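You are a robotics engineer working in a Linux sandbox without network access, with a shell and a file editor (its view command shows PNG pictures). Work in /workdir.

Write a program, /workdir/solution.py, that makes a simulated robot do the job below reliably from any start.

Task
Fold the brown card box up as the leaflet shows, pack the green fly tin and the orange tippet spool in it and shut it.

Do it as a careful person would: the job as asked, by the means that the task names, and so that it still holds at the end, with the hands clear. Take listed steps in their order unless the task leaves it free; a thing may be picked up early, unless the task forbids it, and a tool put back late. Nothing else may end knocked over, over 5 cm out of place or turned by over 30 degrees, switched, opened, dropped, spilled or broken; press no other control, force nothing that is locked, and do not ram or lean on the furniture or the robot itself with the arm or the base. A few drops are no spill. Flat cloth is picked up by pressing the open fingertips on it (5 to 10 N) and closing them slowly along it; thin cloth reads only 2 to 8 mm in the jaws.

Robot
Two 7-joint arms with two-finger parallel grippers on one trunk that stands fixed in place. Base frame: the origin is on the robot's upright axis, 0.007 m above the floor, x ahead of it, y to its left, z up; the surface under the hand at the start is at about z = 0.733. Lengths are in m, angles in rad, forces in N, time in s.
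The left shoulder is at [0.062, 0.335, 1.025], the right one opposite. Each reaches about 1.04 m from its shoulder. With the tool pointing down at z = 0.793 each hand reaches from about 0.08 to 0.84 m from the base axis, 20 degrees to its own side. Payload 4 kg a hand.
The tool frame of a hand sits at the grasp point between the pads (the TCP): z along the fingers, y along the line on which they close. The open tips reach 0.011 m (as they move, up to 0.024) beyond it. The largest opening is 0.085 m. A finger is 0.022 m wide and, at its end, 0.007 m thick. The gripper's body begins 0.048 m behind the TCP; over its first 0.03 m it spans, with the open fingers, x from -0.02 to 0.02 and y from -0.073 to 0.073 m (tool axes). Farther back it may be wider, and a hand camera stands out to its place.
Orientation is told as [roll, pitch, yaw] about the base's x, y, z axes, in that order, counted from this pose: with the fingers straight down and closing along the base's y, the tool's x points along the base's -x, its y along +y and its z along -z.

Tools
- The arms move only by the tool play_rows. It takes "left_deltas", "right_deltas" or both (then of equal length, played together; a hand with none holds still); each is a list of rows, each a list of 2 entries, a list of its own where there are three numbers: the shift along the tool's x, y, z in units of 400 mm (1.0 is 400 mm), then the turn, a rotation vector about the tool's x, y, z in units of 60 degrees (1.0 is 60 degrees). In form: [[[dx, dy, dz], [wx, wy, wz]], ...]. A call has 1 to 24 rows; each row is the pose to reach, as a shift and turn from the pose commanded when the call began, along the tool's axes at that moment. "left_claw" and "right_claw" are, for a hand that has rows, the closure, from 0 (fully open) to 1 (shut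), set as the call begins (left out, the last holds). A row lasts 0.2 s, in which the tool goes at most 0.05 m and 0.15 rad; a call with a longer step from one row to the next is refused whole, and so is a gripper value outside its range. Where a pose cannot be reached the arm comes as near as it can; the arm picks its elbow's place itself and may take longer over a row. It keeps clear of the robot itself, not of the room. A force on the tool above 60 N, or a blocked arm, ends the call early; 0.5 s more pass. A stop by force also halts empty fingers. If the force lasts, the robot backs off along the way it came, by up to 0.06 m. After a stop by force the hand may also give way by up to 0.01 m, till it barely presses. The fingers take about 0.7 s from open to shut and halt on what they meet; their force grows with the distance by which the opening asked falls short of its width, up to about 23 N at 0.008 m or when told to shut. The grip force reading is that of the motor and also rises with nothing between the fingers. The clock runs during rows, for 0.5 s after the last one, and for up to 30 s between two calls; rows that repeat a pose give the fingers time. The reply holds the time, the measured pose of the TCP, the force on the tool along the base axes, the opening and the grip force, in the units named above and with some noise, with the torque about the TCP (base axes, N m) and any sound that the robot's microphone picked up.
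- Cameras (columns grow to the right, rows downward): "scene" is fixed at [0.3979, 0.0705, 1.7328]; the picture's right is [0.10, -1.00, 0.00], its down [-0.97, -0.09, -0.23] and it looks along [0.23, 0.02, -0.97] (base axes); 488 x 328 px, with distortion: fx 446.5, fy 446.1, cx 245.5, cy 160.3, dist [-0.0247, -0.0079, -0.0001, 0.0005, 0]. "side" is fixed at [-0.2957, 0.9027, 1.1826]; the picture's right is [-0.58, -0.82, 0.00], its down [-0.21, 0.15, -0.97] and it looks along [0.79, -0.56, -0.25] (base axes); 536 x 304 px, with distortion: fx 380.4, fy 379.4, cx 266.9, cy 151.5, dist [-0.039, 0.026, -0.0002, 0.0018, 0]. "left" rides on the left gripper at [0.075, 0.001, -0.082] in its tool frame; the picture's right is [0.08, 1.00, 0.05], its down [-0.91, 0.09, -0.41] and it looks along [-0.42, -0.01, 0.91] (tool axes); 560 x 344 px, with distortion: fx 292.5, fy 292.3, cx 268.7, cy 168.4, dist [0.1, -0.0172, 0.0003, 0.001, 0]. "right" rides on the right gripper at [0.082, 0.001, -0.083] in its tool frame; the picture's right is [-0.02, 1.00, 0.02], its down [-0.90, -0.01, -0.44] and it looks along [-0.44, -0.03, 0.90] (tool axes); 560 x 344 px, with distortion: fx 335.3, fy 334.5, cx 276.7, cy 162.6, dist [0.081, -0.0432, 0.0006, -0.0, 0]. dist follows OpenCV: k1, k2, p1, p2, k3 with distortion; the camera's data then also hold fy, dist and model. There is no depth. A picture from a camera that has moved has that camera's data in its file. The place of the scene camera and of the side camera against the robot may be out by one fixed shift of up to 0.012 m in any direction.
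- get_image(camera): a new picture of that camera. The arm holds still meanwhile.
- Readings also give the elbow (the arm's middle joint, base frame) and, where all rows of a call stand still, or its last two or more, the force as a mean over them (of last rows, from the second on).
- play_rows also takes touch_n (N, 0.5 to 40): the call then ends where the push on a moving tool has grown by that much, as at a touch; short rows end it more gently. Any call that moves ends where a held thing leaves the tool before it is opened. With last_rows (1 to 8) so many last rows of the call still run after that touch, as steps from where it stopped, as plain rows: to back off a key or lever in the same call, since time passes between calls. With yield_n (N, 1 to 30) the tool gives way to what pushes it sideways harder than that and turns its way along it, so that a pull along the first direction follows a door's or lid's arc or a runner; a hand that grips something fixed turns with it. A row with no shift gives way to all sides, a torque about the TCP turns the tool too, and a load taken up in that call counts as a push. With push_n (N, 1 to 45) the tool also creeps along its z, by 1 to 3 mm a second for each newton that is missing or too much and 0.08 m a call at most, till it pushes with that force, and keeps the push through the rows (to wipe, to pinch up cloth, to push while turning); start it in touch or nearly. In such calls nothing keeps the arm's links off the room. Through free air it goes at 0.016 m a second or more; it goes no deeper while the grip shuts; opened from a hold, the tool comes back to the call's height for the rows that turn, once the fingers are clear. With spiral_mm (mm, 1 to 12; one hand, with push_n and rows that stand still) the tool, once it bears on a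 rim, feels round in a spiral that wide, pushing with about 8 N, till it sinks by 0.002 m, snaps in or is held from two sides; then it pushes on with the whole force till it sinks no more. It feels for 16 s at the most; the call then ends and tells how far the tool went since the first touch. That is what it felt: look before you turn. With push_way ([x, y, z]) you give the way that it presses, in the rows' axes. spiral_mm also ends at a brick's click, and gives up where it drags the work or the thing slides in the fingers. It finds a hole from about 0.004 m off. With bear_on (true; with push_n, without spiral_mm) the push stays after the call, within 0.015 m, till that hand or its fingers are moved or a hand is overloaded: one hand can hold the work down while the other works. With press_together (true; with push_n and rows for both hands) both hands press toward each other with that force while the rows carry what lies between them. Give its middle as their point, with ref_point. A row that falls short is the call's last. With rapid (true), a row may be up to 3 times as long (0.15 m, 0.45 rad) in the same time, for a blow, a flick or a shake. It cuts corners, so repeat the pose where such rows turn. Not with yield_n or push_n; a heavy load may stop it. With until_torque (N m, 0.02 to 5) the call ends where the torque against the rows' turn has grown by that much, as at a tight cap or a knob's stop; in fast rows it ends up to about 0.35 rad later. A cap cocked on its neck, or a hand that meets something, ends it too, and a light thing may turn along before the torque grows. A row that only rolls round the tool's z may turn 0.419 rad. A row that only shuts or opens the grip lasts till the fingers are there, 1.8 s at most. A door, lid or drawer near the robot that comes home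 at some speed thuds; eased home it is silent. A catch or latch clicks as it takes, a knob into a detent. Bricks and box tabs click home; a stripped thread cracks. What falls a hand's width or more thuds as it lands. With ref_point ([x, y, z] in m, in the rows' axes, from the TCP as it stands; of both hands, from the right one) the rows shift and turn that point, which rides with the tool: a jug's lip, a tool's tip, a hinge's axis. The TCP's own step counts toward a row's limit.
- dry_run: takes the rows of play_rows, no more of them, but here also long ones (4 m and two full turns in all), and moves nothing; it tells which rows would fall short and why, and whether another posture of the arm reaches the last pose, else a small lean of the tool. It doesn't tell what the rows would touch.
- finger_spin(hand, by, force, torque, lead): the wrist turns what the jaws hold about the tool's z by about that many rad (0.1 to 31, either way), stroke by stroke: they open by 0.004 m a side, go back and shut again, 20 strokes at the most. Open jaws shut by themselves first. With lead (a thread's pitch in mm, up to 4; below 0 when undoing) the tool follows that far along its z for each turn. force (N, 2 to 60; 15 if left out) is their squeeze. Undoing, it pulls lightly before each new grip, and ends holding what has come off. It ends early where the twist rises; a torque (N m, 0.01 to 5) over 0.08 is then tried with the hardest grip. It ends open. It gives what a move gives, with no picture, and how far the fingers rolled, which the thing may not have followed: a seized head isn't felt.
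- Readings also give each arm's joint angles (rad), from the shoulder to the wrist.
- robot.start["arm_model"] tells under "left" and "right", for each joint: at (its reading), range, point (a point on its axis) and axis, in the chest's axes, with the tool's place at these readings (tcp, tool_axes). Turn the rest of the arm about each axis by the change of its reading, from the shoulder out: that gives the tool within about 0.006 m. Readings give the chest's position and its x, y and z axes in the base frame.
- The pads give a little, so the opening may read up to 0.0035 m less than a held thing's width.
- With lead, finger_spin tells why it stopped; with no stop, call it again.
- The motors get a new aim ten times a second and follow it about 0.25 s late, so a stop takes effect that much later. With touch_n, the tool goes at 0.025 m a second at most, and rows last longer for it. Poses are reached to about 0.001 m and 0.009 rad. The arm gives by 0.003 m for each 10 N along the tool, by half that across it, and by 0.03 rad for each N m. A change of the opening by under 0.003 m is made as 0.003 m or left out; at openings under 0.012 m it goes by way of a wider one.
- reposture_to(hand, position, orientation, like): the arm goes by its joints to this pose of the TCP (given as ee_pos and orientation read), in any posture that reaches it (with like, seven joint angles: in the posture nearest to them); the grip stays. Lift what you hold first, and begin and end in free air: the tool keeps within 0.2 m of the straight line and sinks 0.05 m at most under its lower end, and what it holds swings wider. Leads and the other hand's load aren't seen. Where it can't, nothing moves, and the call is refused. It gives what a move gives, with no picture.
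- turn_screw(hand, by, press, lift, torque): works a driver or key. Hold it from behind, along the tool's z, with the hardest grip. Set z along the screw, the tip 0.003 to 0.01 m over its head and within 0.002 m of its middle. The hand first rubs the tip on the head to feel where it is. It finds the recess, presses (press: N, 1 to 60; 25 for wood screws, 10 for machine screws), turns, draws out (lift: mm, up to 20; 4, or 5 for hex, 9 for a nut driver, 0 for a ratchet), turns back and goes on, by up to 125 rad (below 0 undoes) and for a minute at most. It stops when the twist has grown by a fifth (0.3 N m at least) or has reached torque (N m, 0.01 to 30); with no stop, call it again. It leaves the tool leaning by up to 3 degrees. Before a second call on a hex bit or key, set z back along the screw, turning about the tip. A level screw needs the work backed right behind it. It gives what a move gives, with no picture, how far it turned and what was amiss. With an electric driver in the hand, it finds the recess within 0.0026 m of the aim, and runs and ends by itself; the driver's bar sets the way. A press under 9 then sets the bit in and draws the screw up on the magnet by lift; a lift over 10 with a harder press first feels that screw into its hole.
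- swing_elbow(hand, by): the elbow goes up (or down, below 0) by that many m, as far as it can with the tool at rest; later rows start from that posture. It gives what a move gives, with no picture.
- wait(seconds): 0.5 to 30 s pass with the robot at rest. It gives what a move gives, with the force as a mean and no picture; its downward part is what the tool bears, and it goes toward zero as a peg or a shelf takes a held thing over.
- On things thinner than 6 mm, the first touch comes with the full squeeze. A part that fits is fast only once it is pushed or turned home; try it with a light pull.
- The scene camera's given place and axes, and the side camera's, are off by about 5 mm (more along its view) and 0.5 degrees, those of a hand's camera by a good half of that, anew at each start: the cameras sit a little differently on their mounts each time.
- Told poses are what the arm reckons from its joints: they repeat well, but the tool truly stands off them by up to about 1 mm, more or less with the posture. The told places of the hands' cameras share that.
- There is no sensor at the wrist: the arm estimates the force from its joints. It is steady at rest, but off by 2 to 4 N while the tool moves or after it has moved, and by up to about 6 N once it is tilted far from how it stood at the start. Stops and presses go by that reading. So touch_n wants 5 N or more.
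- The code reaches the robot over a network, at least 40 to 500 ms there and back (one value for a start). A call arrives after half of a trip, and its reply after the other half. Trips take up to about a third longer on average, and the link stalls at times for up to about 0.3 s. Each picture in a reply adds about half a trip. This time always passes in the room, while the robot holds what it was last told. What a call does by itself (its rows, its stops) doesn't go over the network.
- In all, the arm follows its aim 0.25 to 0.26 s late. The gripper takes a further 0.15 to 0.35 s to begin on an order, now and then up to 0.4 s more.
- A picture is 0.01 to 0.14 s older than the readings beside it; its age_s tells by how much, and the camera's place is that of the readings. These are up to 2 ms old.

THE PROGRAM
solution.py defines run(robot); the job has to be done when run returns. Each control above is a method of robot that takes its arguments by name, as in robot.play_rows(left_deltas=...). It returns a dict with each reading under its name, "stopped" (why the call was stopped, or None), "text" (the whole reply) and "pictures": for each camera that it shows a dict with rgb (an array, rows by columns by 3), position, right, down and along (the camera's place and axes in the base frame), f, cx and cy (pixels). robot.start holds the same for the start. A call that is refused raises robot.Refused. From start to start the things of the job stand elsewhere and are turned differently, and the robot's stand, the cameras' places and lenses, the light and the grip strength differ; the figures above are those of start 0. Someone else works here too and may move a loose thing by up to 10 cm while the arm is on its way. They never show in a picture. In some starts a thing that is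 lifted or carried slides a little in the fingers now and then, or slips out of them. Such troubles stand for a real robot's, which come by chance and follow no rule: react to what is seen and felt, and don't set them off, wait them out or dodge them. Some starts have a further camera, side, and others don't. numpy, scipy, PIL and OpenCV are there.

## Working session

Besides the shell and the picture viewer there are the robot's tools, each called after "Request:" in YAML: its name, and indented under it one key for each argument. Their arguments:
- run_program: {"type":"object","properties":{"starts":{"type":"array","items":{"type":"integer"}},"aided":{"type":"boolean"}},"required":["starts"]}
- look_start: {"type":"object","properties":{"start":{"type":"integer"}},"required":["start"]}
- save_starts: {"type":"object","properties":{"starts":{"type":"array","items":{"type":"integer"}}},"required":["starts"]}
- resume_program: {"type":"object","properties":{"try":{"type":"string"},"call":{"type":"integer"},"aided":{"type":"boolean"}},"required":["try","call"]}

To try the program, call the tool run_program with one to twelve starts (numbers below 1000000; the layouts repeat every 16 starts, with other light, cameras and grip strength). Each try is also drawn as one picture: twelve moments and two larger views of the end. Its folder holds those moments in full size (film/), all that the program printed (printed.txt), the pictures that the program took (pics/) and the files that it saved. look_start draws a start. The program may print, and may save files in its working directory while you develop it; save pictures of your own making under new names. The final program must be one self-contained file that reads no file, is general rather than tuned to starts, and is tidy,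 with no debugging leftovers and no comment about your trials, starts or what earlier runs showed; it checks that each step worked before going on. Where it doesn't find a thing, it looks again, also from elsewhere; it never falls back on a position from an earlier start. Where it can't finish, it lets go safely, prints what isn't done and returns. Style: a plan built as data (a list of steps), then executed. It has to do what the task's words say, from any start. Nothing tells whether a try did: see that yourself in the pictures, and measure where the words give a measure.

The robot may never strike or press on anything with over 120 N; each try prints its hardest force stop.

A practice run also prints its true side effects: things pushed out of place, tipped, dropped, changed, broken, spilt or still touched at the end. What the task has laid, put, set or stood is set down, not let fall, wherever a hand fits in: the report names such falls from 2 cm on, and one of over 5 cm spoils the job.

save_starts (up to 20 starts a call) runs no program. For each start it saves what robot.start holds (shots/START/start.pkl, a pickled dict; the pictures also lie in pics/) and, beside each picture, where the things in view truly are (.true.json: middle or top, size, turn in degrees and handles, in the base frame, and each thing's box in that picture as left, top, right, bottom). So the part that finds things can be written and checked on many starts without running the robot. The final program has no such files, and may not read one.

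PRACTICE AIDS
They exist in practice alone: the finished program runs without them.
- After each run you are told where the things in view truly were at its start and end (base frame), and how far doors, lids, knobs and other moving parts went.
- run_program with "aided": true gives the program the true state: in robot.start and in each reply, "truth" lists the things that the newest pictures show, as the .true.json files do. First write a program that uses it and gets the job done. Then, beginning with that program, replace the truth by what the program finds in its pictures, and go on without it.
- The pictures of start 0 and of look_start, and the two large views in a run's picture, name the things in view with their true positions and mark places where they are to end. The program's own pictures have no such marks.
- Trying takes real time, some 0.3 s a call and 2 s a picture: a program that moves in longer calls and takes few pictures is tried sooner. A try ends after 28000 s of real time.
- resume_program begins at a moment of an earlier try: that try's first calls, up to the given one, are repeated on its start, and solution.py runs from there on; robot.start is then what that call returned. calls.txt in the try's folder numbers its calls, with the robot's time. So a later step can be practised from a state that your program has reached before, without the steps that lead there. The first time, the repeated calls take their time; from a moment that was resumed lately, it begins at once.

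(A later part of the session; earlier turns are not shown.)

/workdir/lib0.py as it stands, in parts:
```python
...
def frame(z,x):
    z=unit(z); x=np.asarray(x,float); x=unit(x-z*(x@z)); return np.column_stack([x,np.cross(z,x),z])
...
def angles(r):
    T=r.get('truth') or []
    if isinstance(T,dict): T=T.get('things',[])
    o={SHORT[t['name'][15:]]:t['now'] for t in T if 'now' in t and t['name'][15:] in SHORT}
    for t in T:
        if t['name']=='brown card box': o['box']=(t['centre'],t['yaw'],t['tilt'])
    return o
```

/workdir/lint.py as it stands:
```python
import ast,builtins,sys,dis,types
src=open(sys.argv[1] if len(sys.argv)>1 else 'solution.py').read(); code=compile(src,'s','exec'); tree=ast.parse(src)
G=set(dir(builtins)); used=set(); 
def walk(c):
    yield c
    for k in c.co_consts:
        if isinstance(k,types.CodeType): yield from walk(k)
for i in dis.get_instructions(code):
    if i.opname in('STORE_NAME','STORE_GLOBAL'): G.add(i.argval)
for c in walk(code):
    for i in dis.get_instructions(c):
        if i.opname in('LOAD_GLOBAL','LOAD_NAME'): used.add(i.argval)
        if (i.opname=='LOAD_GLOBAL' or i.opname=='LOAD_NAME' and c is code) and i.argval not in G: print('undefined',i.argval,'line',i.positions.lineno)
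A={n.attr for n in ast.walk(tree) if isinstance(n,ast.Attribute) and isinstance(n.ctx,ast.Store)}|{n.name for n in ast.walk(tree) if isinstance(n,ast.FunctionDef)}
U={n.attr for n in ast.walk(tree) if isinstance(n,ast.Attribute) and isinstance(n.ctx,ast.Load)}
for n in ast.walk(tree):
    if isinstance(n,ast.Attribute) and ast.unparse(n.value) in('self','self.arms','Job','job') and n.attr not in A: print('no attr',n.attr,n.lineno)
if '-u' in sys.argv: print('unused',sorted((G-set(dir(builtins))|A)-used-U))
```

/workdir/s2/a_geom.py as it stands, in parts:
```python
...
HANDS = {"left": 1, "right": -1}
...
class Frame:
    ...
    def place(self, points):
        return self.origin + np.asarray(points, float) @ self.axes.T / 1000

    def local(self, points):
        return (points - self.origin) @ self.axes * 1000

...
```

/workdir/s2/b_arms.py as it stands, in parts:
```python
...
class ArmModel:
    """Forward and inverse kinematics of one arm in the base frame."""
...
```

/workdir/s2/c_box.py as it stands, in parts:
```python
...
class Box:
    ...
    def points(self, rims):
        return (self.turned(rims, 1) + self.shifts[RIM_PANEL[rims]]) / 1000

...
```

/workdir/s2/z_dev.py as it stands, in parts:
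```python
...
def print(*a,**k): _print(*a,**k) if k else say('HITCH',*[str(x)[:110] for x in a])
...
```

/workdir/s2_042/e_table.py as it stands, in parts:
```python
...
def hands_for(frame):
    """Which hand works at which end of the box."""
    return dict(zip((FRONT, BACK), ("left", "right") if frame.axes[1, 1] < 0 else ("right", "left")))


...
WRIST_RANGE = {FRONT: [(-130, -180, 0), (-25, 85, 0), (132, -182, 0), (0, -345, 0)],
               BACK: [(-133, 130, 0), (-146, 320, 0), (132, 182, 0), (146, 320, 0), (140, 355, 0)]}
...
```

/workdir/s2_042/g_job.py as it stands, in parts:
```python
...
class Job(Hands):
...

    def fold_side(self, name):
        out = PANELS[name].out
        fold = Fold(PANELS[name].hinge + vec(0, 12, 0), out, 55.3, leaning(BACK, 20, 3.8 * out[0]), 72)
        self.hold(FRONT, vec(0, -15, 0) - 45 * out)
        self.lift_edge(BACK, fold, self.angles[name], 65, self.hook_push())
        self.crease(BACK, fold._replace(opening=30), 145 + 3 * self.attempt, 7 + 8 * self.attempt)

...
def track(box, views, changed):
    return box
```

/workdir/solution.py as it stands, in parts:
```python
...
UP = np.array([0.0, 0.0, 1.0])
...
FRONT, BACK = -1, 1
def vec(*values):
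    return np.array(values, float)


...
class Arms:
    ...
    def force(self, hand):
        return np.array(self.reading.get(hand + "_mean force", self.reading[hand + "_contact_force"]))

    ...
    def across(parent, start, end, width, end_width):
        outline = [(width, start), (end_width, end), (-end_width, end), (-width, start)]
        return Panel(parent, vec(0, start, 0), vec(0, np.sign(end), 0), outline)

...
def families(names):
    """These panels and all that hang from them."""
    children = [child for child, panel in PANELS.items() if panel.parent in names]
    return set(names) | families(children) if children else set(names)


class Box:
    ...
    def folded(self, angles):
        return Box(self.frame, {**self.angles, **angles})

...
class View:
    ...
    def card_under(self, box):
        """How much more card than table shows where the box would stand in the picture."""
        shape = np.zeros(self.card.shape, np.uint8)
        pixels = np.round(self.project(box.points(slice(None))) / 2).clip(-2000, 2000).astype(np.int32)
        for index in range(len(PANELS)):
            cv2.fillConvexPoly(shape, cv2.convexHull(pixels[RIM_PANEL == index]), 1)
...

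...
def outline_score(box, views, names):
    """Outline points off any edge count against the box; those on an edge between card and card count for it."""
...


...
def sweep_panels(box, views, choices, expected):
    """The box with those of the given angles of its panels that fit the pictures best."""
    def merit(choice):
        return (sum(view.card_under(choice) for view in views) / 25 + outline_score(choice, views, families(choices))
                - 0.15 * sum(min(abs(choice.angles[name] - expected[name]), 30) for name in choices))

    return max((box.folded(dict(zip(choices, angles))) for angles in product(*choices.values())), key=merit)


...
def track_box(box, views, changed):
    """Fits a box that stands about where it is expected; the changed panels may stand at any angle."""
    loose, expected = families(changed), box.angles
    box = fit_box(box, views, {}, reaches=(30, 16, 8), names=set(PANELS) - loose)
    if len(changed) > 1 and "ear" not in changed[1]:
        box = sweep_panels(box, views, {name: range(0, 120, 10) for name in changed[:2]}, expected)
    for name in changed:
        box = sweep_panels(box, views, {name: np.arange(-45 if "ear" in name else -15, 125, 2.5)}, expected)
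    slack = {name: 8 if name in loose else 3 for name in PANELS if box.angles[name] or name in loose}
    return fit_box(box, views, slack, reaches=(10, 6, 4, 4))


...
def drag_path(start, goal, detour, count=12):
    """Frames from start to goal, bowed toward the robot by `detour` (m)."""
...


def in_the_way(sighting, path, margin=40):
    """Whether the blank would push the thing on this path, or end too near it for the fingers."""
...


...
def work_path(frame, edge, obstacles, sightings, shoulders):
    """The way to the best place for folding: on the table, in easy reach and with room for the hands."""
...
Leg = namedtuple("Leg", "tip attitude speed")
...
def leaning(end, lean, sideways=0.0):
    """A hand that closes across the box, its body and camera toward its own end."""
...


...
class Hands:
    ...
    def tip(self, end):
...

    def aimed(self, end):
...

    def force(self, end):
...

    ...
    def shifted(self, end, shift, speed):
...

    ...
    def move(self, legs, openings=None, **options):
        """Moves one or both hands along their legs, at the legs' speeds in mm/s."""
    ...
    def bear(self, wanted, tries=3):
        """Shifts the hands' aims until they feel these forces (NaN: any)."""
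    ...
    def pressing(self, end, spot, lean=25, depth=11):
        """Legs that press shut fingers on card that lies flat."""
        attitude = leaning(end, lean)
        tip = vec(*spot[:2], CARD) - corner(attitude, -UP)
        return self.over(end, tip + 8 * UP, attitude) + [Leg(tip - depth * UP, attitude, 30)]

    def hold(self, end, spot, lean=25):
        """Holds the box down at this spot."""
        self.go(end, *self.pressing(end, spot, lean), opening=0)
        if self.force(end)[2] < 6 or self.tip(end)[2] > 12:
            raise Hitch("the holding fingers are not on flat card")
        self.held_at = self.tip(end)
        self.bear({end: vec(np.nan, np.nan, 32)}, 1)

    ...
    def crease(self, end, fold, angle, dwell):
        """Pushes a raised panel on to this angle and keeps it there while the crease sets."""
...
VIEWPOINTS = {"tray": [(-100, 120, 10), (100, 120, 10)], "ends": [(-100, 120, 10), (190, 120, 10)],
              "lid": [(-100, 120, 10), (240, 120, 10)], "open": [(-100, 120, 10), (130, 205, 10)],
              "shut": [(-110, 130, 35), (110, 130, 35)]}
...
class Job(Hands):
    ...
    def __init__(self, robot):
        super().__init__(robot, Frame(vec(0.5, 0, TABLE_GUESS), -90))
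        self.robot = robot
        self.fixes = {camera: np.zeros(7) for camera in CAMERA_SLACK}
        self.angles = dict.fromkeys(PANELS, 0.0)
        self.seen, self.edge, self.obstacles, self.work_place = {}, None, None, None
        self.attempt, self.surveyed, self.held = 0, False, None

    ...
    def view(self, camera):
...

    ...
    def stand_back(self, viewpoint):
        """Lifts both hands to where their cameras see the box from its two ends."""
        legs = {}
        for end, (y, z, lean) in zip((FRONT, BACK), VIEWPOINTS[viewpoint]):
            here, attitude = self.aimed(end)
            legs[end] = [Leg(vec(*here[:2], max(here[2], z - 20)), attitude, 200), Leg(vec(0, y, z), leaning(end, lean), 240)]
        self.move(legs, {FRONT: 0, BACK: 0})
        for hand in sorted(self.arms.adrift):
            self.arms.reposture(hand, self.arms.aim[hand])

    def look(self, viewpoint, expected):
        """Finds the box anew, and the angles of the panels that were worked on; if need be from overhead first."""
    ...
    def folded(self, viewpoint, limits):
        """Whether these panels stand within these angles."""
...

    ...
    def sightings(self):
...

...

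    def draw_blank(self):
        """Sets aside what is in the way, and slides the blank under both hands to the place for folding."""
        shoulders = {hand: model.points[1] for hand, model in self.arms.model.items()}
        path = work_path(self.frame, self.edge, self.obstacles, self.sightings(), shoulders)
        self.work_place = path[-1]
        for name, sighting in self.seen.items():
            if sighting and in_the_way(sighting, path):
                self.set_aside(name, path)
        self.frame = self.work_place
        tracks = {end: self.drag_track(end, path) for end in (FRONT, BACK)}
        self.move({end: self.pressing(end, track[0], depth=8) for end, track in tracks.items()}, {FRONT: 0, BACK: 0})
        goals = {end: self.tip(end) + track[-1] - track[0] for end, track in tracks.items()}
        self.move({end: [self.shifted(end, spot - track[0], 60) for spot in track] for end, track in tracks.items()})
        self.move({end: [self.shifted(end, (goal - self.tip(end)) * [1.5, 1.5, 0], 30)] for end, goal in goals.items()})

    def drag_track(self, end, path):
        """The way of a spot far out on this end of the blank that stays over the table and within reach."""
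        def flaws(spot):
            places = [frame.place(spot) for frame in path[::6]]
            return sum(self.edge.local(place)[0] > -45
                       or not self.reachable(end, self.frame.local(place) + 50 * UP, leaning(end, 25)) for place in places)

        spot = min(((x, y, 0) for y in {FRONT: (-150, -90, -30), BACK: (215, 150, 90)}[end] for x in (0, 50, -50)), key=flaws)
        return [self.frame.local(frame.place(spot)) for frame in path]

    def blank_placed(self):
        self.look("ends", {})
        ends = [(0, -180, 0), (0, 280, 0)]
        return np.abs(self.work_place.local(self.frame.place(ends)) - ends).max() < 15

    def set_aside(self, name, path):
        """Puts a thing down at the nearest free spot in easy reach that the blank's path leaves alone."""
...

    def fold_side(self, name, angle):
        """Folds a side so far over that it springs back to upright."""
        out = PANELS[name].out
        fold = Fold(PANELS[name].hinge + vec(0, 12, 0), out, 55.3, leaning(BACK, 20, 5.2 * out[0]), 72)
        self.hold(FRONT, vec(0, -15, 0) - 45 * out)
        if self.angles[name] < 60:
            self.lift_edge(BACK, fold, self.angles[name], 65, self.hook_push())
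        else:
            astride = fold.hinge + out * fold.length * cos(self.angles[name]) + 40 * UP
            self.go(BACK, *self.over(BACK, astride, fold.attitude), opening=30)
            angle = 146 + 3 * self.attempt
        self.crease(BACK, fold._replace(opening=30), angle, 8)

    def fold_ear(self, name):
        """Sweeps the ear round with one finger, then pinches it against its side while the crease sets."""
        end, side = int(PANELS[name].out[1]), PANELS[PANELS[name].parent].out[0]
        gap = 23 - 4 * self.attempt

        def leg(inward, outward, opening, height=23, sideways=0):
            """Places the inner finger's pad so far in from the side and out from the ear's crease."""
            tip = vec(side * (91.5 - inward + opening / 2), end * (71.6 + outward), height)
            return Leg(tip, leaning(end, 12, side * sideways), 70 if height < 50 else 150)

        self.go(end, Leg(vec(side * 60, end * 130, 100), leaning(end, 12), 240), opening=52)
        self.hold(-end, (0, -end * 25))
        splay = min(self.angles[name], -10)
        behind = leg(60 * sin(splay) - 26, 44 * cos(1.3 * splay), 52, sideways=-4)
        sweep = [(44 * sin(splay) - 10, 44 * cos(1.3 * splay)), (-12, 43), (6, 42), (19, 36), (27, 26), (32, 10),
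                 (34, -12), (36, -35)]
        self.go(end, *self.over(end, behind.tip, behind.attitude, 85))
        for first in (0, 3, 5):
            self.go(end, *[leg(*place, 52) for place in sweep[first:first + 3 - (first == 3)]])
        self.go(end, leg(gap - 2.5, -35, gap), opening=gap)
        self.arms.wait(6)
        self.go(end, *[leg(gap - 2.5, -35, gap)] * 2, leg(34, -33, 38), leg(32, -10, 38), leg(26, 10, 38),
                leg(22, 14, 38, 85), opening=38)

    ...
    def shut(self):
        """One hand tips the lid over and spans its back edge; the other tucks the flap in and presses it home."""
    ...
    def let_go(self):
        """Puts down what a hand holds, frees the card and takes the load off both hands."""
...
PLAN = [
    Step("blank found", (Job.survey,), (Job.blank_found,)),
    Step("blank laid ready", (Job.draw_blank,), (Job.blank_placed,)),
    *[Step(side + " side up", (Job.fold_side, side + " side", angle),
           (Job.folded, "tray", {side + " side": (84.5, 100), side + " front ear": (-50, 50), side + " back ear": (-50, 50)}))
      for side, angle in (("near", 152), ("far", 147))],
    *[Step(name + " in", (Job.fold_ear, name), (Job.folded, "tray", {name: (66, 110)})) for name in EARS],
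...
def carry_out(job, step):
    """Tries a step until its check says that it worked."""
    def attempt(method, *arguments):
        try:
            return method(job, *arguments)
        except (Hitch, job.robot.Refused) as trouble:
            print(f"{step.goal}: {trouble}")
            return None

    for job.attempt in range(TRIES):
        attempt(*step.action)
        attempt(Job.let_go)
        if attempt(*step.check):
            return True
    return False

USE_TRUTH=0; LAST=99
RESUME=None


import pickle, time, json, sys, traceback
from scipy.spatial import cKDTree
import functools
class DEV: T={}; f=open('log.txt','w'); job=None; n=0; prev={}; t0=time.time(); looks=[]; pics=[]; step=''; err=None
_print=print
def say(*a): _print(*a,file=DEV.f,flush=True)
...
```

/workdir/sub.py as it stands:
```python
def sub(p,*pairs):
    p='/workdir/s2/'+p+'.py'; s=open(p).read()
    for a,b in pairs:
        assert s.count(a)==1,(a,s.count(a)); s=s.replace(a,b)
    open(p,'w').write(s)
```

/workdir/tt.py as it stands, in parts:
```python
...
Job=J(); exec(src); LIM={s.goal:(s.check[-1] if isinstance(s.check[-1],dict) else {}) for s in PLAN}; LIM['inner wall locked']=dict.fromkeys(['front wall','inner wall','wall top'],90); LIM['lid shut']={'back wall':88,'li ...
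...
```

```bash
cd /workdir && grep -h "out of reach," runs/046_start15/log.txt runs/046_start16/log.txt | cut -c1-330 | sed -n '1p;4p'; ./V 046_start16 11 | cut -c1-130 | head -24;  python3 - <<'E'
from vt import *
for d in sorted(glob.glob('runs/04[56]_*')):
    St=[eval(l) for l in open(f'{d}/state.txt')]
    if len(St)<5: continue
    w=St[2]['job']['work_place']; o=''
    for k in (2,4,10,16):
        if k<len(St):
            f=St[k]['job']['frame']; o+=f" {k}:{np.round(np.r_[w.local(f.origin)[:2],f.heading-w.heading])}"
    sh={h:ArmModel(St[0]['start'],h).points[1] for h in HANDS}
    spans=[1000*np.linalg.norm((wr-sh[hand])[:2]) for end,hand in hands_for(w).items() for wr in w.place(WRIST_RANGE[end])]
    e=St[2]['job']['edge']
    print(d[5:],np.round(w.origin[:2],3),round(w.heading),'edge',round(e.heading-90),'span',round(max(spans)),round(min(spans)),'over',round(e.local(w.place([(145, -60, 0), (145, 60, 0), (135, 230, 0)]))[:, 0].max()),o)
E
```

```text
#117 211s fold_ear: F[-147.5 -114.8 87.1]f[1 -1 1]w52  left hand out of reach, approached as far as the arm can: row 3 (row 3: joint 4 at its end (1 is at the shoulder); short by 0.017 m and 0.0 rad)
#253 440s stand_back: F[-24.6 182.9 90.4]f[1 -1 0] B[78.2 205.8 105.9]f[1 -2 1]  left hand out of reach, approached as far as the arm can: row 3 (row 3: joint 4 at its end (1 is at the shoulder); short by 0.01 m and 0.0 rad)
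== 11 near wing up (call 234)
#235 403s fold_wing: B[140.0 239.8 90.0]f[0 -2 1] box[0.3 -0.9 -0.6 0.1] 
#236 407s hold: F[-26.4 183.6 3.7]f[3 -1 10] 
#237 408s bear: F[-27.2 184.4 3.4]f[7 -5 20] box[-1.4 1.0 -0.6 -0.0] 
#238 410s hook: B[127.9 187.3 5.5]f[4 -0 9] 
#239 412s hook: B[146.1 187.9 3.0]f[2 -2 2] 
#240 413s hook: B[144.8 187.8 3.2]f[17 -0 8] 
#241 414s bear: F[-24.9 184.1 3.7]f[-4 -0 14] box[0.6 1.2 -0.6 -0.0] 
#242 416s bear: F[-21.9 184.1 3.5]f[-6 2 15] box[3.6 0.9 -0.6 -0.0] 
#243 417s bear: F[-19.8 184.0 3.7]f[-9 1 14] box[4.9 1.1 -0.6 -0.2] 
#244 418s hook: B[140.6 187.8 16.2]f[13 -1 0] NW=17 
#245 419s hook: B[131.8 187.8 32.3]f[15 2 7] NW=40 
#246 422s hook: F[-26.5 185.7 3.5]f[4 -1 19] B[113.4 188.7 43.4]f[7 -1 3] box[-3.5 2.1 -0.6 -0.4] NW=58 
   !! hands 8 mm apart at [28 191 75] in call 247
#247 424s crease: F[-28.5 183.5 3.5]f[3 -2 18] B[63.1 188.0 17.0]f[2 -1 5] box[-5.5 0.1 -0.6 -0.4] NW=154 
#248 425s crease: B[64.0 187.8 14.0]f[1 -1 5] box[-3.4 0.2 -0.6 -0.4] NW=161 
#249 426s crease: B[64.7 188.1 15.5]f[1 -1 4] NW=158 
#250 434s crease: 
   !! hands 8 mm apart at [28 191 75] in call 251
#251 435s crease: B[119.1 188.5 64.1]f[1 -3 1] NW=93 
#252 437s let_go: F[-26.9 184.0 14.0]f[-1 2 -1] B[118.2 188.8 73.4]f[3 -1 -0] 
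HITCH near wing up: out of reach
#254 441s fold_wing: B[218.5 201.0 76.6]f[3 -2 2] 
#255 444s hold: F[-26.4 181.3 3.6]f[1 -3 7] box[-4.2 1.5 -0.6 -0.4] 
045_start3 [0.57 0.02] 264 edge -8 span 678 343 over 28  2:[-5.  1. -0.] 4:[-13.   5.  -1.] 10:[-40.  -4.   4.] 16:[-59.   5.   3.]
045_start6 [0.55 0.06] -90 edge 3 span 678 353 over 18  2:[-5. -3.  2.] 4:[-14.   2.   1.] 10:[-34. -10.   2.] 16:[-45.  -0.   2.]
046_start11 [0.54 0.07] 269 edge 2 span 666 335 over 28  2:[-3. -0. -1.] 4:[-6.  3. -2.] 10:[-18. -10.  -0.] 16:[-27.  -2.  -0.]
046_start13 [0.54 0.1 ] 264 edge -4 span 665 316 over 8  2:[-5. -2. -2.] 4:[-9.  1. -3.] 10:[-21. -12.  -2.] 16:[-40.  -0.  -2.]
046_start14 [0.54 0.09] -87 edge 6 span 687 343 over 8  2:[ 0.  1. -0.] 4:[-3.  4. -1.] 10:[-16.  -8.   0.] 16:[-26.   0.   1.]
046_start15 [ 0.57 -0.04] 263 edge -10 span 705 326 over 38  2:[-7. -0. -2.] 4:[-20.   8.  -2.]
046_start16 [ 0.59 -0.  ] -86 edge 10 span 707 410 over 38  2:[ 0.  0. -0.] 4:[-7.  5. -1.] 10:[-20.  -3.   1.] 16:[-33.  14.  -1.]
046_start4 [0.5  0.13] 272 edge 14 span 670 299 over 20  2:[-3. -0. -1.] 4:[-6.  3. -1.] 10:[-18. -11.  -1.] 16:[-26.  -5.  -0.]
046_start7 [0.52 0.01] 272 edge 2 span 640 330 over 25  2:[-7. -1. -1.] 4:[-10.   2.  -2.] 10:[-20.  -7.  -0.] 16:[-29.   3.  -0.]
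046_start8 [ 0.51 -0.05] 274 edge -8 span 669 335 over 4  2:[-7. -0. -1.] 4:[-14.   4.  -2.] 10:[-30.  -2.  -1.] 16:[-43.  10.  -2.]
```

```bash
cd /workdir && cp -r s2 s2_046 && python3 - <<'E'
from sub import sub
sub('d_see',
('''    """The box with those of the given angles of its panels that fit the pictures best."""
    def merit(choice):
        return (sum(view.card_under(choice) for view in views) / 25 + outline_score(choice, views, families(choices))
                - 0.15 * sum(min(abs(choice.angles[name] - expected[name]), 30) for name in choices))

    return max((box.folded(dict(zip(choices, angles))) for angles in product(*choices.values())), key=merit)
''','''    """The box with that choice of its panels' angles that fits the pictures best."""
    def merit(angles):
        guess = box.folded(angles)
        return (sum(view.card_under(guess) for view in views) / 25 + outline_score(guess, views, families(angles))
                - 0.15 * sum(min(abs(angle - expected[name]), 30) for name, angle in angles.items()))

    return box.folded(max(choices, key=merit))
'''),
('''    if len(changed) > 1 and "ear" not in changed[1]:
        box = sweep_panels(box, views, {name: range(0, 120, 10) for name in changed[:2]}, expected)
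    for name in changed:
        box = sweep_panels(box, views, {name: np.arange(-45 if "ear" in name else -15, 125, 2.5)}, expected)
''','''    spans = [(-45, 125) if "ear" in name else (-15, 125) for name in changed]
    if len(changed) > 1:
        pairs = product(range(0, 110, 6), range(*spans[1], 15))
        box = sweep_panels(box, views, [{**dict.fromkeys(changed, rest), changed[0]: first} for first, rest in pairs],
                           expected)
    for name, span in zip(changed, spans):
        box = sweep_panels(box, views, [{name: angle} for angle in np.arange(*span, 2.5)], expected)
'''))
sub('f_hands',
('[Leg(tip - depth * UP, attitude, 30)]','[Leg(tip + depth * vec(0.2, 0, -1), attitude, 30)]'),
('''        self.bear({end: vec(np.nan, np.nan, 32)}, 1)''','''        self.bear({end: vec(-3, np.nan, 32)}, 1)
        if self.force(end)[2] < 24:
            self.bear({end: vec(-2, np.nan, 32)}, 1)'''))
sub('g_job',
('''        legs = {}
        for end, (y, z, lean) in zip((FRONT, BACK), VIEWPOINTS[viewpoint]):
            here, attitude = self.aimed(end)
            legs[end] = [Leg(vec(*here[:2], max(here[2], z - 20)), attitude, 200), Leg(vec(0, y, z), leaning(end, lean), 240)]
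        self.move(legs, {FRONT: 0, BACK: 0})
''','''        rise, across = {}, {}
        for end, (y, z, lean) in zip((FRONT, BACK), VIEWPOINTS[viewpoint]):
            here, attitude = self.aimed(end)
            rise[end] = [Leg(here + attitude[:, 2] / attitude[2, 2] * max(z - 20 - here[2], 0) * [1, 0.6, 1], attitude, 200)]
            across[end] = [Leg(vec(0, y, z), leaning(end, lean), 240)]
        try:
            self.move({end: rise[end] + across[end] for end in rise}, {FRONT: 0, BACK: 0})
        except Hitch:
            self.move(across)
'''),
('def fold_side(self, name, angle):','def fold_side(self, name):'),
('''            angle = 146 + 3 * self.attempt
        self.crease(BACK, fold._replace(opening=30), angle, 8)''','''        self.crease(BACK, fold._replace(opening=30), 147 + 2 * self.attempt, 8)'''),
('self.hold(-end, (0, -end * 25))','self.hold(-end, (side * 54, -end * 30), 20)'),
('''        """Sweeps the ear round with one finger, then pinches it against its side while the crease sets."""''',
'''        """Sweeps the ear round while the holding hand backs its side up, then pinches it till the crease sets."""'''),
('''    def draw_blank(self):
        """Sets aside what is in the way, and slides the blank under both hands to the place for folding."""
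        shoulders = {hand: model.points[1] for hand, model in self.arms.model.items()}
        path = work_path(self.frame, self.edge, self.obstacles, self.sightings(), shoulders)
        self.work_place = path[-1]
        for name, sighting in self.seen.items():
            if sighting and in_the_way(sighting, path):
                self.set_aside(name, path)
        self.frame = self.work_place
        tracks = {end: self.drag_track(end, path) for end in (FRONT, BACK)}
        self.move({end: self.pressing(end, track[0], depth=8) for end, track in tracks.items()}, {FRONT: 0, BACK: 0})
        goals = {end: self.tip(end) + track[-1] - track[0] for end, track in tracks.items()}
        self.move({end: [self.shifted(end, spot - track[0], 60) for spot in track] for end, track in tracks.items()})
        self.move({end: [self.shifted(end, (goal - self.tip(end)) * [1.5, 1.5, 0], 30)] for end, goal in goals.items()})
''','''    def lay_ready(self):
        """Chooses the place for folding, sets aside what is in the way and slides the blank there."""
        shoulders = {hand: model.points[1] for hand, model in self.arms.model.items()}
        path = work_path(self.frame, self.edge, self.obstacles, self.sightings(), shoulders)
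        self.work_place = path[-1]
        for name, sighting in self.seen.items():
            if sighting and in_the_way(sighting, path):
                self.set_aside(name, path)
        self.slide(path)

    def slide(self, path):
        """Slides the box under both hands' fingertips, which go a little farther as the card lags behind them."""
        self.frame = path[-1]
        tracks = {end: self.drag_track(end, path) for end in (FRONT, BACK)}
        self.move({end: self.pressing(end, track[0], depth=8) for end, track in tracks.items()}, {FRONT: 0, BACK: 0})
        goals = {end: self.tip(end) + 1.1 * (track[-1] - track[0]) for end, track in tracks.items()}
        self.move({end: [self.shifted(end, spot - track[0], 60) for spot in track] for end, track in tracks.items()})
        self.move({end: [self.shifted(end, (goal - self.tip(end)) * [1.5, 1.5, 0], 30)] for end, goal in goals.items()})
'''),
('''        spot = min(((x, y, 0) for y in {FRONT: (-150, -90, -30), BACK: (215, 150, 90)}[end] for x in (0, 50, -50)), key=flaws)
''','''        rows = {FRONT: (0,) if self.angles["front wall"] else (-150, -90, -30), BACK: (205, 150, 90)}[end]
        spot = min(((x, y, 0) for y in rows for x in (0, 40, -40)), key=flaws)
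'''),
('''    def blank_placed(self):
        self.look("ends", {})
        ends = [(0, -180, 0), (0, 280, 0)]
        return np.abs(self.work_place.local(self.frame.place(ends)) - ends).max() < 15
''','''    def displacement(self):
        ends = [(0, -120, 0), (0, 230, 0)]
        return np.abs((self.work_place.local(self.frame.place(ends)) - ends) * [1, 0.7, 0]).max()

    def lies_ready(self):
        self.look("ends", {})
        self.placed = self.work_place is not None and self.displacement() < 12 + 4 * self.attempt
        return self.placed

    def keep_in_place(self):
        """Slides the box back if it has wandered off, as long as its lid lies flat to be pressed on."""
        for _ in range(2):
            if self.placed and self.angles["back wall"] < 5 and self.displacement() > 20:
                self.slide(drag_path(self.frame, self.work_place, 0))
                self.let_go()
                self.look("ends", {})
'''),
('self.attempt, self.surveyed, self.held = 0, False, None','self.attempt, self.surveyed, self.placed, self.held = 0, False, False, None'))
sub('h_plan',
('(Job.draw_blank,), (Job.blank_placed,)','(Job.lay_ready,), (Job.lies_ready,)'),
('''side + " side", angle),''','''side + " side"),'''),
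('''for side, angle in (("near", 152), ("far", 147))],''','''for side in ("near", "far")],'''),
('''except (Hitch, job.robot.Refused) as trouble''','''except (Hitch, job.robot.Refused, ValueError, cv2.error) as trouble'''),
('''        attempt(*step.action)
''','''        attempt(Job.keep_in_place)
        attempt(*step.action)
'''),
('''            return True
    return False
''','''            return True
    return False


def run(robot):
    job = Job(robot)
    for index, step in enumerate(PLAN):
        if not carry_out(job, step):
            print("Not done: " + ", ".join(rest.goal for rest in PLAN[index:]))
            return
    print("The box is folded, packed and shut.")
'''))
E
cat > F <<'E'
#!/bin/bash
# final build (no dev part)
cd /workdir; cat s2/[a-y]_*.py > solution.py; python3 -m py_compile solution.py; python3 lint.py -u; awk 'length>120{print FILENAME": "FNR": "length}' s2/[a-y]_*.py
E
chmod +x F
./B; python3 tt.py rn 045_start3 045_start15 046_start11 046_start16 043_start0 046_start4 | grep -vE "lid shut.*flap=[0-9/]*$"; python3 fake.py 0 15 4 9
```

```text
045_start3 mean[ 1.   -0.12  0.    0.2   1.  ] sd[0.32 0.25 0.   0.1  0.01] 0.6s
  13r front wall up [0.8 0.1 0.3] s1.00 WT=105/7 IW=101/9
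  13n inner wall locked [0.8 0.1 0.3] s1.00 WT=105/7 IW=101/9
  14r inner wall locked [1.2 0.  0.3] s0.98 NFE=97/90
  22r lid shut [ 0.9 -0.3  0.1] s1.00 NBE=98/91
045_start15 mean[ 0.6  -0.95  0.    0.08  0.99] sd[0.2  0.13 0.   0.06 0.01] 0.8s
  1n near side up [ 0.6 -0.9  0.1] s1.00 NS=4/0
  2r near side up [ 0.7 -1.2  0. ] s0.99 NS=79/85 NFE=-5/-9 NBE=-3/-8
  3r near side up [ 0.8 -1.   0.1] s1.00 NS=92/88
046_start11 mean[ 0.42 -0.02  0.    0.01  0.97] sd[0.18 0.35 0.   0.1  0.03] 0.6s
  2r near side up [ 0.7 -0.4 -0.1] s0.92 NFE=-41/-36
  8r front wall up [ 0.3 -0.   0.1] s0.96 WT=106/7 IW=107/9
  8n inner wall locked [ 0.3 -0.   0.1] s0.98 FW=40/46 WT=87/7 IW=95/9
  9r inner wall locked [0.4 0.5 0.1] s0.99 IW=90/85
046_start16 mean[-0.34  0.41  0.    0.03  0.97] sd[0.28 0.4  0.   0.08 0.04] 0.6s
  8r front wall up [-0.4  1.1 -0.1] s0.98 WT=94/4 IW=97/15
  8n inner wall locked [-0.5  1.1 -0.1] s0.98 WT=105/4 IW=93/15
  9r inner wall locked [-0.6  1.   0.1] s0.83 WT=96/90 IW=105/90
043_start0 mean[ 0.29  1.67  0.   -0.12  0.91] sd[1.38 8.44 0.   0.8  0.21] 0.6s
  8r front wall up [0.7 0.8 0.1] s0.99 WT=105/3 IW=102/15
  8n inner wall locked [0.7 0.9 0.1] s0.99 WT=106/3 IW=101/15
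  9r inner wall locked [ -4.5 -11.3  -3. ] s0.49 FW=112/52 WT=90/24 IW=90/25
  9n far wing up [ -3.5 -31.5   4.9] s0.19 FS=94/85 FWi=109/0
  10r inner wall locked [ 0.6  0.4 -0. ] s0.99 WT=5/24 IW=51/25
  11r inner wall locked [-0.2 30.1 -0.2] s0.33 FW=63/52 WT=-16/32 IW=-14/71
  11n far wing up [ 0.6 23.9 -0.3] s0.37 FWi=82/0
  12r inner wall locked [1.  0.3 0.1] s1.00 WT=87/32 IW=8/71
  13r inner wall locked [0.8 0.1 0.1] s1.00 WT=87/33 IW=8/71
046_start4 mean[ 0.1  -0.04  0.    0.1   0.97] sd[0.23 0.4  0.   0.09 0.03] 0.5s
  5r far back ear in [-0.1 -0.9  0.2] s0.95 FBE=84/88
  7r front wall up [ 0.1 -0.3  0.1] s0.99 FW=50/46 WT=10/3 IW=-2/15
  7n inner wall locked [ 0.1 -0.3  0.1] s0.99 FW=50/46 WT=10/3 IW=-2/15
  8r inner wall locked [ 0. -0.  0.] s0.98 IW=90/85
-- 0 t=610 calls=313
-- 15 1:lJ4=0.22 11:rJ4=0.23 t=599 calls=305
-- 4 5:lJ4=0.09  first@[0.32 0.23 0.77] z[-0.02 -0.21 -0.98] x[-0.08  0.97 -0.21] q[ 0.1  0.5 -0.   2.4 -0.9  0.3 -0.9] 11:rJ4=0.21 t=589 calls=302
-- 9 11:rJ4=0.17 t=592 calls=302
```

```bash
cd /workdir && ls && wc -l s2/*.py && cat B F S && cat s2/d_see.py
```

```text
B
F
L
S
V
__pycache__
cam.py
e1.py
ex.py
fake.py
fitk.py
lib0.py
lint.py
mont.py
pics
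runs
s2
s2_042
s2_046
shots
solution.py
src
start0
sub.py
t.py
tr.py
tr2.py
tt.py
v
vt.py
   72 s2/a_geom.py
  150 s2/b_arms.py
  109 s2/c_box.py
  206 s2/d_see.py
  138 s2/e_table.py
  180 s2/f_hands.py
  480 s2/g_job.py
   53 s2/h_plan.py
  130 s2/z_dev.py
 1518 total
#!/bin/bash
# ./B [rundir step] ; env TRUTH=1 LAST=n
cd /workdir
{ cat s2/[a-y]_*.py; echo; echo "USE_TRUTH=${TRUTH:-0}; LAST=${LAST:-99}"
if [ -n "$1" ]; then echo -n "RESUME="; grep "^{'step':$2," runs/$1/state.txt | head -1; grep "^== $2 " runs/$1/log.txt >&2; else echo "RESUME=None"; fi
cat s2/z_dev.py; } > solution.py; python3 -m py_compile solution.py
python3 lint.py
#!/bin/bash
# final build (no dev part)
cd /workdir; cat s2/[a-y]_*.py > solution.py; python3 -m py_compile solution.py; python3 lint.py -u; awk 'length>120{print FILENAME": "FNR": "length}' s2/[a-y]_*.py
#!/bin/bash
# summary of run number $1
for d in /workdir/runs/$1_*; do echo "-- $(basename $d): $(awk '/^==/{s=$2} /HITCH|FAIL|CRASH|!!|real|DONE|Error/{printf "[%s] %s; ", s, substr($0,1,100)}' $d/log.txt | tr -s ' ')"; echo "   looks/step: $(awk '/^==/{s=$2} /^   seen/{c[s]++} END{for(k in c) if(c[k]>1) printf "%s:%s ",k,c[k]}' $d/log.txt)"; done


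# ---------------------------------------------------------------- seeing

CELL = 0.003
MAP_CORNER = vec(0.1, -0.9)
MAP_SHAPE = (350, 600)


def cells_to_places(cells, height):
    flat = MAP_CORNER + CELL * np.asarray(cells, float)
    return np.concatenate([flat, np.full(flat.shape[:-1] + (1,), height)], axis=-1)


def sample(image, pixels):
    """The image at a table of pixel places; NaN outside it."""
    return cv2.remap(image, pixels.astype(np.float32), None, cv2.INTER_LINEAR, borderValue=(np.nan,) * 4)


class View:
    """A picture with its camera; `fix` corrects that camera's place (mm), turn (degrees) and zoom (%)."""

    def __init__(self, camera, picture, fix, robot_balls):
        self.camera, self.fix = camera, fix
        self.told_place = np.array(picture["position"])
        self.told_axes = np.column_stack([picture[key] for key in ("right", "down", "along")])
        self.told_focal = vec(picture["f"], picture.get("fy", picture["f"]))
        self.centre = vec(picture["cx"], picture["cy"])
        self.distortion = np.array(picture.get("dist", np.zeros(5)), float)
        colour = cv2.GaussianBlur(np.asarray(picture["rgb"], np.float32), (0, 0), 0.7)
        red, green, blue = np.moveaxis(np.log(colour + 8), 2, 0)
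        self.tones = np.dstack([red - blue, green, green - red])
        self.tones[self.covered(robot_balls)] = np.nan
        self.card = None

    def eye(self, fix=None):
        return self.told_place + self.told_axes @ (self.fix if fix is None else fix)[:3] / 1000

    def axes(self, fix=None):
        return self.told_axes @ rotation(np.radians((self.fix if fix is None else fix)[3:6]))

    def focal(self, fix=None):
        return self.told_focal * (1 + (self.fix if fix is None else fix)[6] / 100)

    def project(self, points, fix=None):
        local = (points - self.eye(fix)) @ self.axes(fix)
        x, y = np.moveaxis(local[..., :2] / np.maximum(local[..., 2:], 1e-4), -1, 0)
        k1, k2, p1, p2, k3 = self.distortion
        r2 = np.minimum(x * x + y * y, 1.5)
        scale = 1 + r2 * (k1 + r2 * (k2 + r2 * k3)) + np.clip(2 * (p1 * y + p2 * x), -0.1, 0.1)
        return np.stack([x * scale + p2 * r2, y * scale + p1 * r2], -1) * self.focal(fix) + self.centre

    def cast(self, pixels, height):
        """Where the pixels' rays meet the level plane at this height."""
        flat = ((np.asarray(pixels, float) - self.centre) / self.focal()).reshape(-1, 1, 2)
        flat = cv2.undistortPoints(flat, np.eye(3), self.distortion)[:, 0]
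        rays = np.c_[flat, np.ones(len(flat))] @ self.axes().T
        return self.eye() + rays * (height - self.eye()[2]) / rays[:, 2:]

    def covered(self, balls):
        """The pixels behind the robot, which is given as rows of (centre, radius)."""
        mask = np.zeros(self.tones.shape[:2], np.uint8)
        sight = balls[:, :3] - self.eye()
        depths, distances = sight @ self.axes()[:, 2], np.linalg.norm(sight, axis=1)
        for pixel, radius, depth, distance in zip(self.project(balls[:, :3]), balls[:, 3], depths, distances):
            if depth > max(2 * radius, 0.5 * distance):
                size = self.told_focal[0] * radius / depth * np.sqrt(distance / depth)
                cv2.circle(mask, (int(pixel[0]), int(pixel[1])), int(size) + 3, 1, -1)
        return mask > 0

    def keep_to_table(self, edge):
        """Blanks what lies beyond the table's edge, and tells card (1) from the grey top (-1) in the rest."""
        pixels = np.indices(self.tones.shape[:2])[::-1].reshape(2, -1).T
        beyond = edge.local(self.cast(pixels, edge.origin[2]))[:, 0] > 0
        self.tones[beyond.reshape(self.tones.shape[:2])] = np.nan
        warmth = self.tones[::2, ::2, 0]
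        self.card = np.nan_to_num(np.clip((warmth - np.nanpercentile(warmth, 10) - 0.22) / 0.08, -1, 1))

    def card_under(self, box):
        """How much more card than table shows where the box would stand in the picture."""
        shape = np.zeros(self.card.shape, np.uint8)
        pixels = np.round(self.project(box.points(slice(None))) / 2).clip(-2000, 2000).astype(np.int32)
        for index in range(len(PANELS)):
            cv2.fillConvexPoly(shape, cv2.convexHull(pixels[RIM_PANEL == index]), 1)
        return (self.card * shape).sum()

    def from_above(self, image, height):
        """The image laid out as a map of the level plane at this height."""
        return sample(image, self.project(cells_to_places(np.dstack(np.indices(MAP_SHAPE)), height)))

    def edges(self, box, reach, names=PANELS):
        """The box's outline points in view, and how like an edge the picture is up to `reach` pixels off them."""
        rims, outward, clear = box.contour(self.eye(), names)
        points = box.points(rims)
        pixels = self.project(points)
        normals = unit(self.project(points + 0.001 * outward) - pixels + 1e-9)
        if not len(rims):
            return rims, normals, clear, np.zeros((0, 2 * reach + 1))
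        steps = np.arange(-reach - 1.5, reach + 2)[:, None]
        profile = sample(self.tones, pixels[:, None] + normals[:, None] * steps)
        drop = profile[:, :-3] - profile[:, 3:]
        strength = np.where(clear[:, None], drop[..., 0] / 0.16, np.abs(drop[..., 1]) / 0.2)
        known = np.isfinite(strength[:, max(reach - 3, 0):reach + 4]).all(1)
        return rims[known], normals[known], clear[known], np.nan_to_num(strength[known])


def outline_score(box, views, names):
    """Outline points off any edge count against the box; those on an edge between card and card count for it."""
    found = [view.edges(box, 1, names) for view in views]
    return sum((np.clip(strength.mean(1), 0, np.where(clear, 0.45, 1)) - 0.45).sum() for _, _, clear, strength in found)


def outline_share(box, views):
    """The share of the box's outline against the room that the pictures bear out."""
    found = [view.edges(box, 2) for view in views]
    hits = np.concatenate([strength[clear].max(1) > 0.5 for _, _, clear, strength in found])
    return hits.sum() / max(len(hits), 60)


def sweep_panels(box, views, choices, expected):
    """The box with that choice of its panels' angles that fits the pictures best."""
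    def merit(angles):
        guess = box.folded(angles)
        return (sum(view.card_under(guess) for view in views) / 25 + outline_score(guess, views, families(angles))
                - 0.15 * sum(min(abs(angle - expected[name]), 30) for name, angle in angles.items()))

    return box.folded(max(choices, key=merit))


def search_table(box, view, turns):
    """Slides the box's outline over the whole table, at each of these turns, to where it fits best."""
    height, half = box.frame.origin[2], 115
    warmth = view.from_above(view.tones[..., 0], height)
    card = np.clip((warmth - np.nanpercentile(warmth[100:230, 130:470], 30)) / 0.35, 0, 1)
    card = np.pad(np.nan_to_num(card, nan=0.5), half, constant_values=0.5).astype(np.float32)
    best, found = -np.inf, box
    for turn in turns:
        choice = Box(box.frame.moved(vec(0, 0, 0), turn), box.angles)
        rays = choice.points(slice(None)) - view.eye()
        shadow = view.eye() + rays * (height - view.eye()[2]) / rays[:, 2:]
        cells = np.round((shadow - box.frame.origin)[:, 1::-1] / CELL + half).astype(np.int32)
        shape = np.zeros((2 * half + 1,) * 2, np.float32)
        for index in range(len(PANELS)):
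            cv2.fillConvexPoly(shape, cv2.convexHull(cells[RIM_PANEL == index]), 1)
        scores = cv2.matchTemplate(card, shape - cv2.blur(shape, (15, 15)), cv2.TM_CCORR)
        if scores.max() > best:
            best, cell = scores.max(), np.unravel_index(scores.argmax(), scores.shape)
            found = Box(Frame(cells_to_places(cell, height), choice.frame.heading), box.angles)
    return found


def matched_edges(box, view, reach, names):
    """Outline points with their normals, the pixels of the edges found near them, and their weights."""
    rims, normals, clear, strength = view.edges(box, reach, names)
    offsets = np.arange(-reach, reach + 1)
    best = offsets[(np.minimum(strength, 1 + 0.3 * strength) * (1 - 0.3 * (offsets / reach) ** 2)).argmax(1)]
    peak = np.clip(strength, 1e-3, None) ** 2 * (np.abs(offsets - best[:, None]) <= 2)
    pixels = view.project(box.points(rims)) + normals * (peak @ offsets / peak.sum(1))[:, None]
    return rims, normals, pixels, np.where(clear, 1.0, 0.15) * (peak.max(1) > 0.25) * (np.abs(best) < reach)


def fit_box(box, views, slack, height_slack=0.0, reaches=(12, 8, 5, 4, 4), names=PANELS):
    """Fits the box's outline to the pictures; `slack` names the creases and cameras that may give, and how far."""
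    spreads = {"place": vec(10, 10, height_slack, 3), **{key: np.atleast_1d(value) for key, value in slack.items()}}
    ends = np.cumsum([len(spread) for spread in spreads.values()])

    def unpack(state):
        change = {key: part * spreads[key] for key, part in zip(spreads, np.split(state, ends[:-1]))}
        angles = {name: box.angles[name] + change.get(name, [0])[0] for name in PANELS}
        fixes = [view.fix + change.get(view.camera, 0) for view in views]
        return Box(box.frame.moved(change["place"][:3], change["place"][3]), angles), fixes

    def misses(state, matches):
        guess, fixes = unpack(state)
        return np.concatenate([((view.project(guess.points(rims), fix) - pixels) * normals).sum(1)
                               for view, fix, (rims, normals, pixels, _) in zip(views, fixes, matches)])

    total, steps = np.zeros(ends[-1]), np.eye(ends[-1])
    for reach in reaches:
        matches = [matched_edges(box, view, reach, names) for view in views]
        miss, state = misses(0 * total, matches), 0 * total
        slopes = np.column_stack([(misses(0.01 * step, matches) - miss) / 0.01 for step in steps])
        for scale in np.geomspace(reach, 0.2 * reach, 6):
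            weight = np.concatenate([match[3] for match in matches]) / (1 + ((miss + slopes @ state) / scale) ** 2)
            weighted = 0.3 * slopes.T * weight
            state = -np.linalg.solve(weighted @ slopes + steps, weighted @ miss + total)
        total += state
        box, fixes = unpack(state)
        for view, fix in zip(views, fixes):
            view.fix[:] = fix
    return box


def track_box(box, views, changed):
    """Fits a box that stands about where it is expected; the changed panels may stand at any angle."""
    loose, expected = families(changed), box.angles
    box = fit_box(box, views, {}, reaches=(30, 16, 8), names=set(PANELS) - loose)
    spans = [(-45, 125) if "ear" in name else (-15, 125) for name in changed]
    if len(changed) > 1:
        pairs = product(range(0, 110, 6), range(*spans[1], 15))
        box = sweep_panels(box, views, [{**dict.fromkeys(changed, rest), changed[0]: first} for first, rest in pairs],
                           expected)
    for name, span in zip(changed, spans):
        box = sweep_panels(box, views, [{name: angle} for angle in np.arange(*span, 2.5)], expected)
    slack = {name: 8 if name in loose else 3 for name in PANELS if box.angles[name] or name in loose}
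    return fit_box(box, views, slack, reaches=(10, 6, 4, 4))
```

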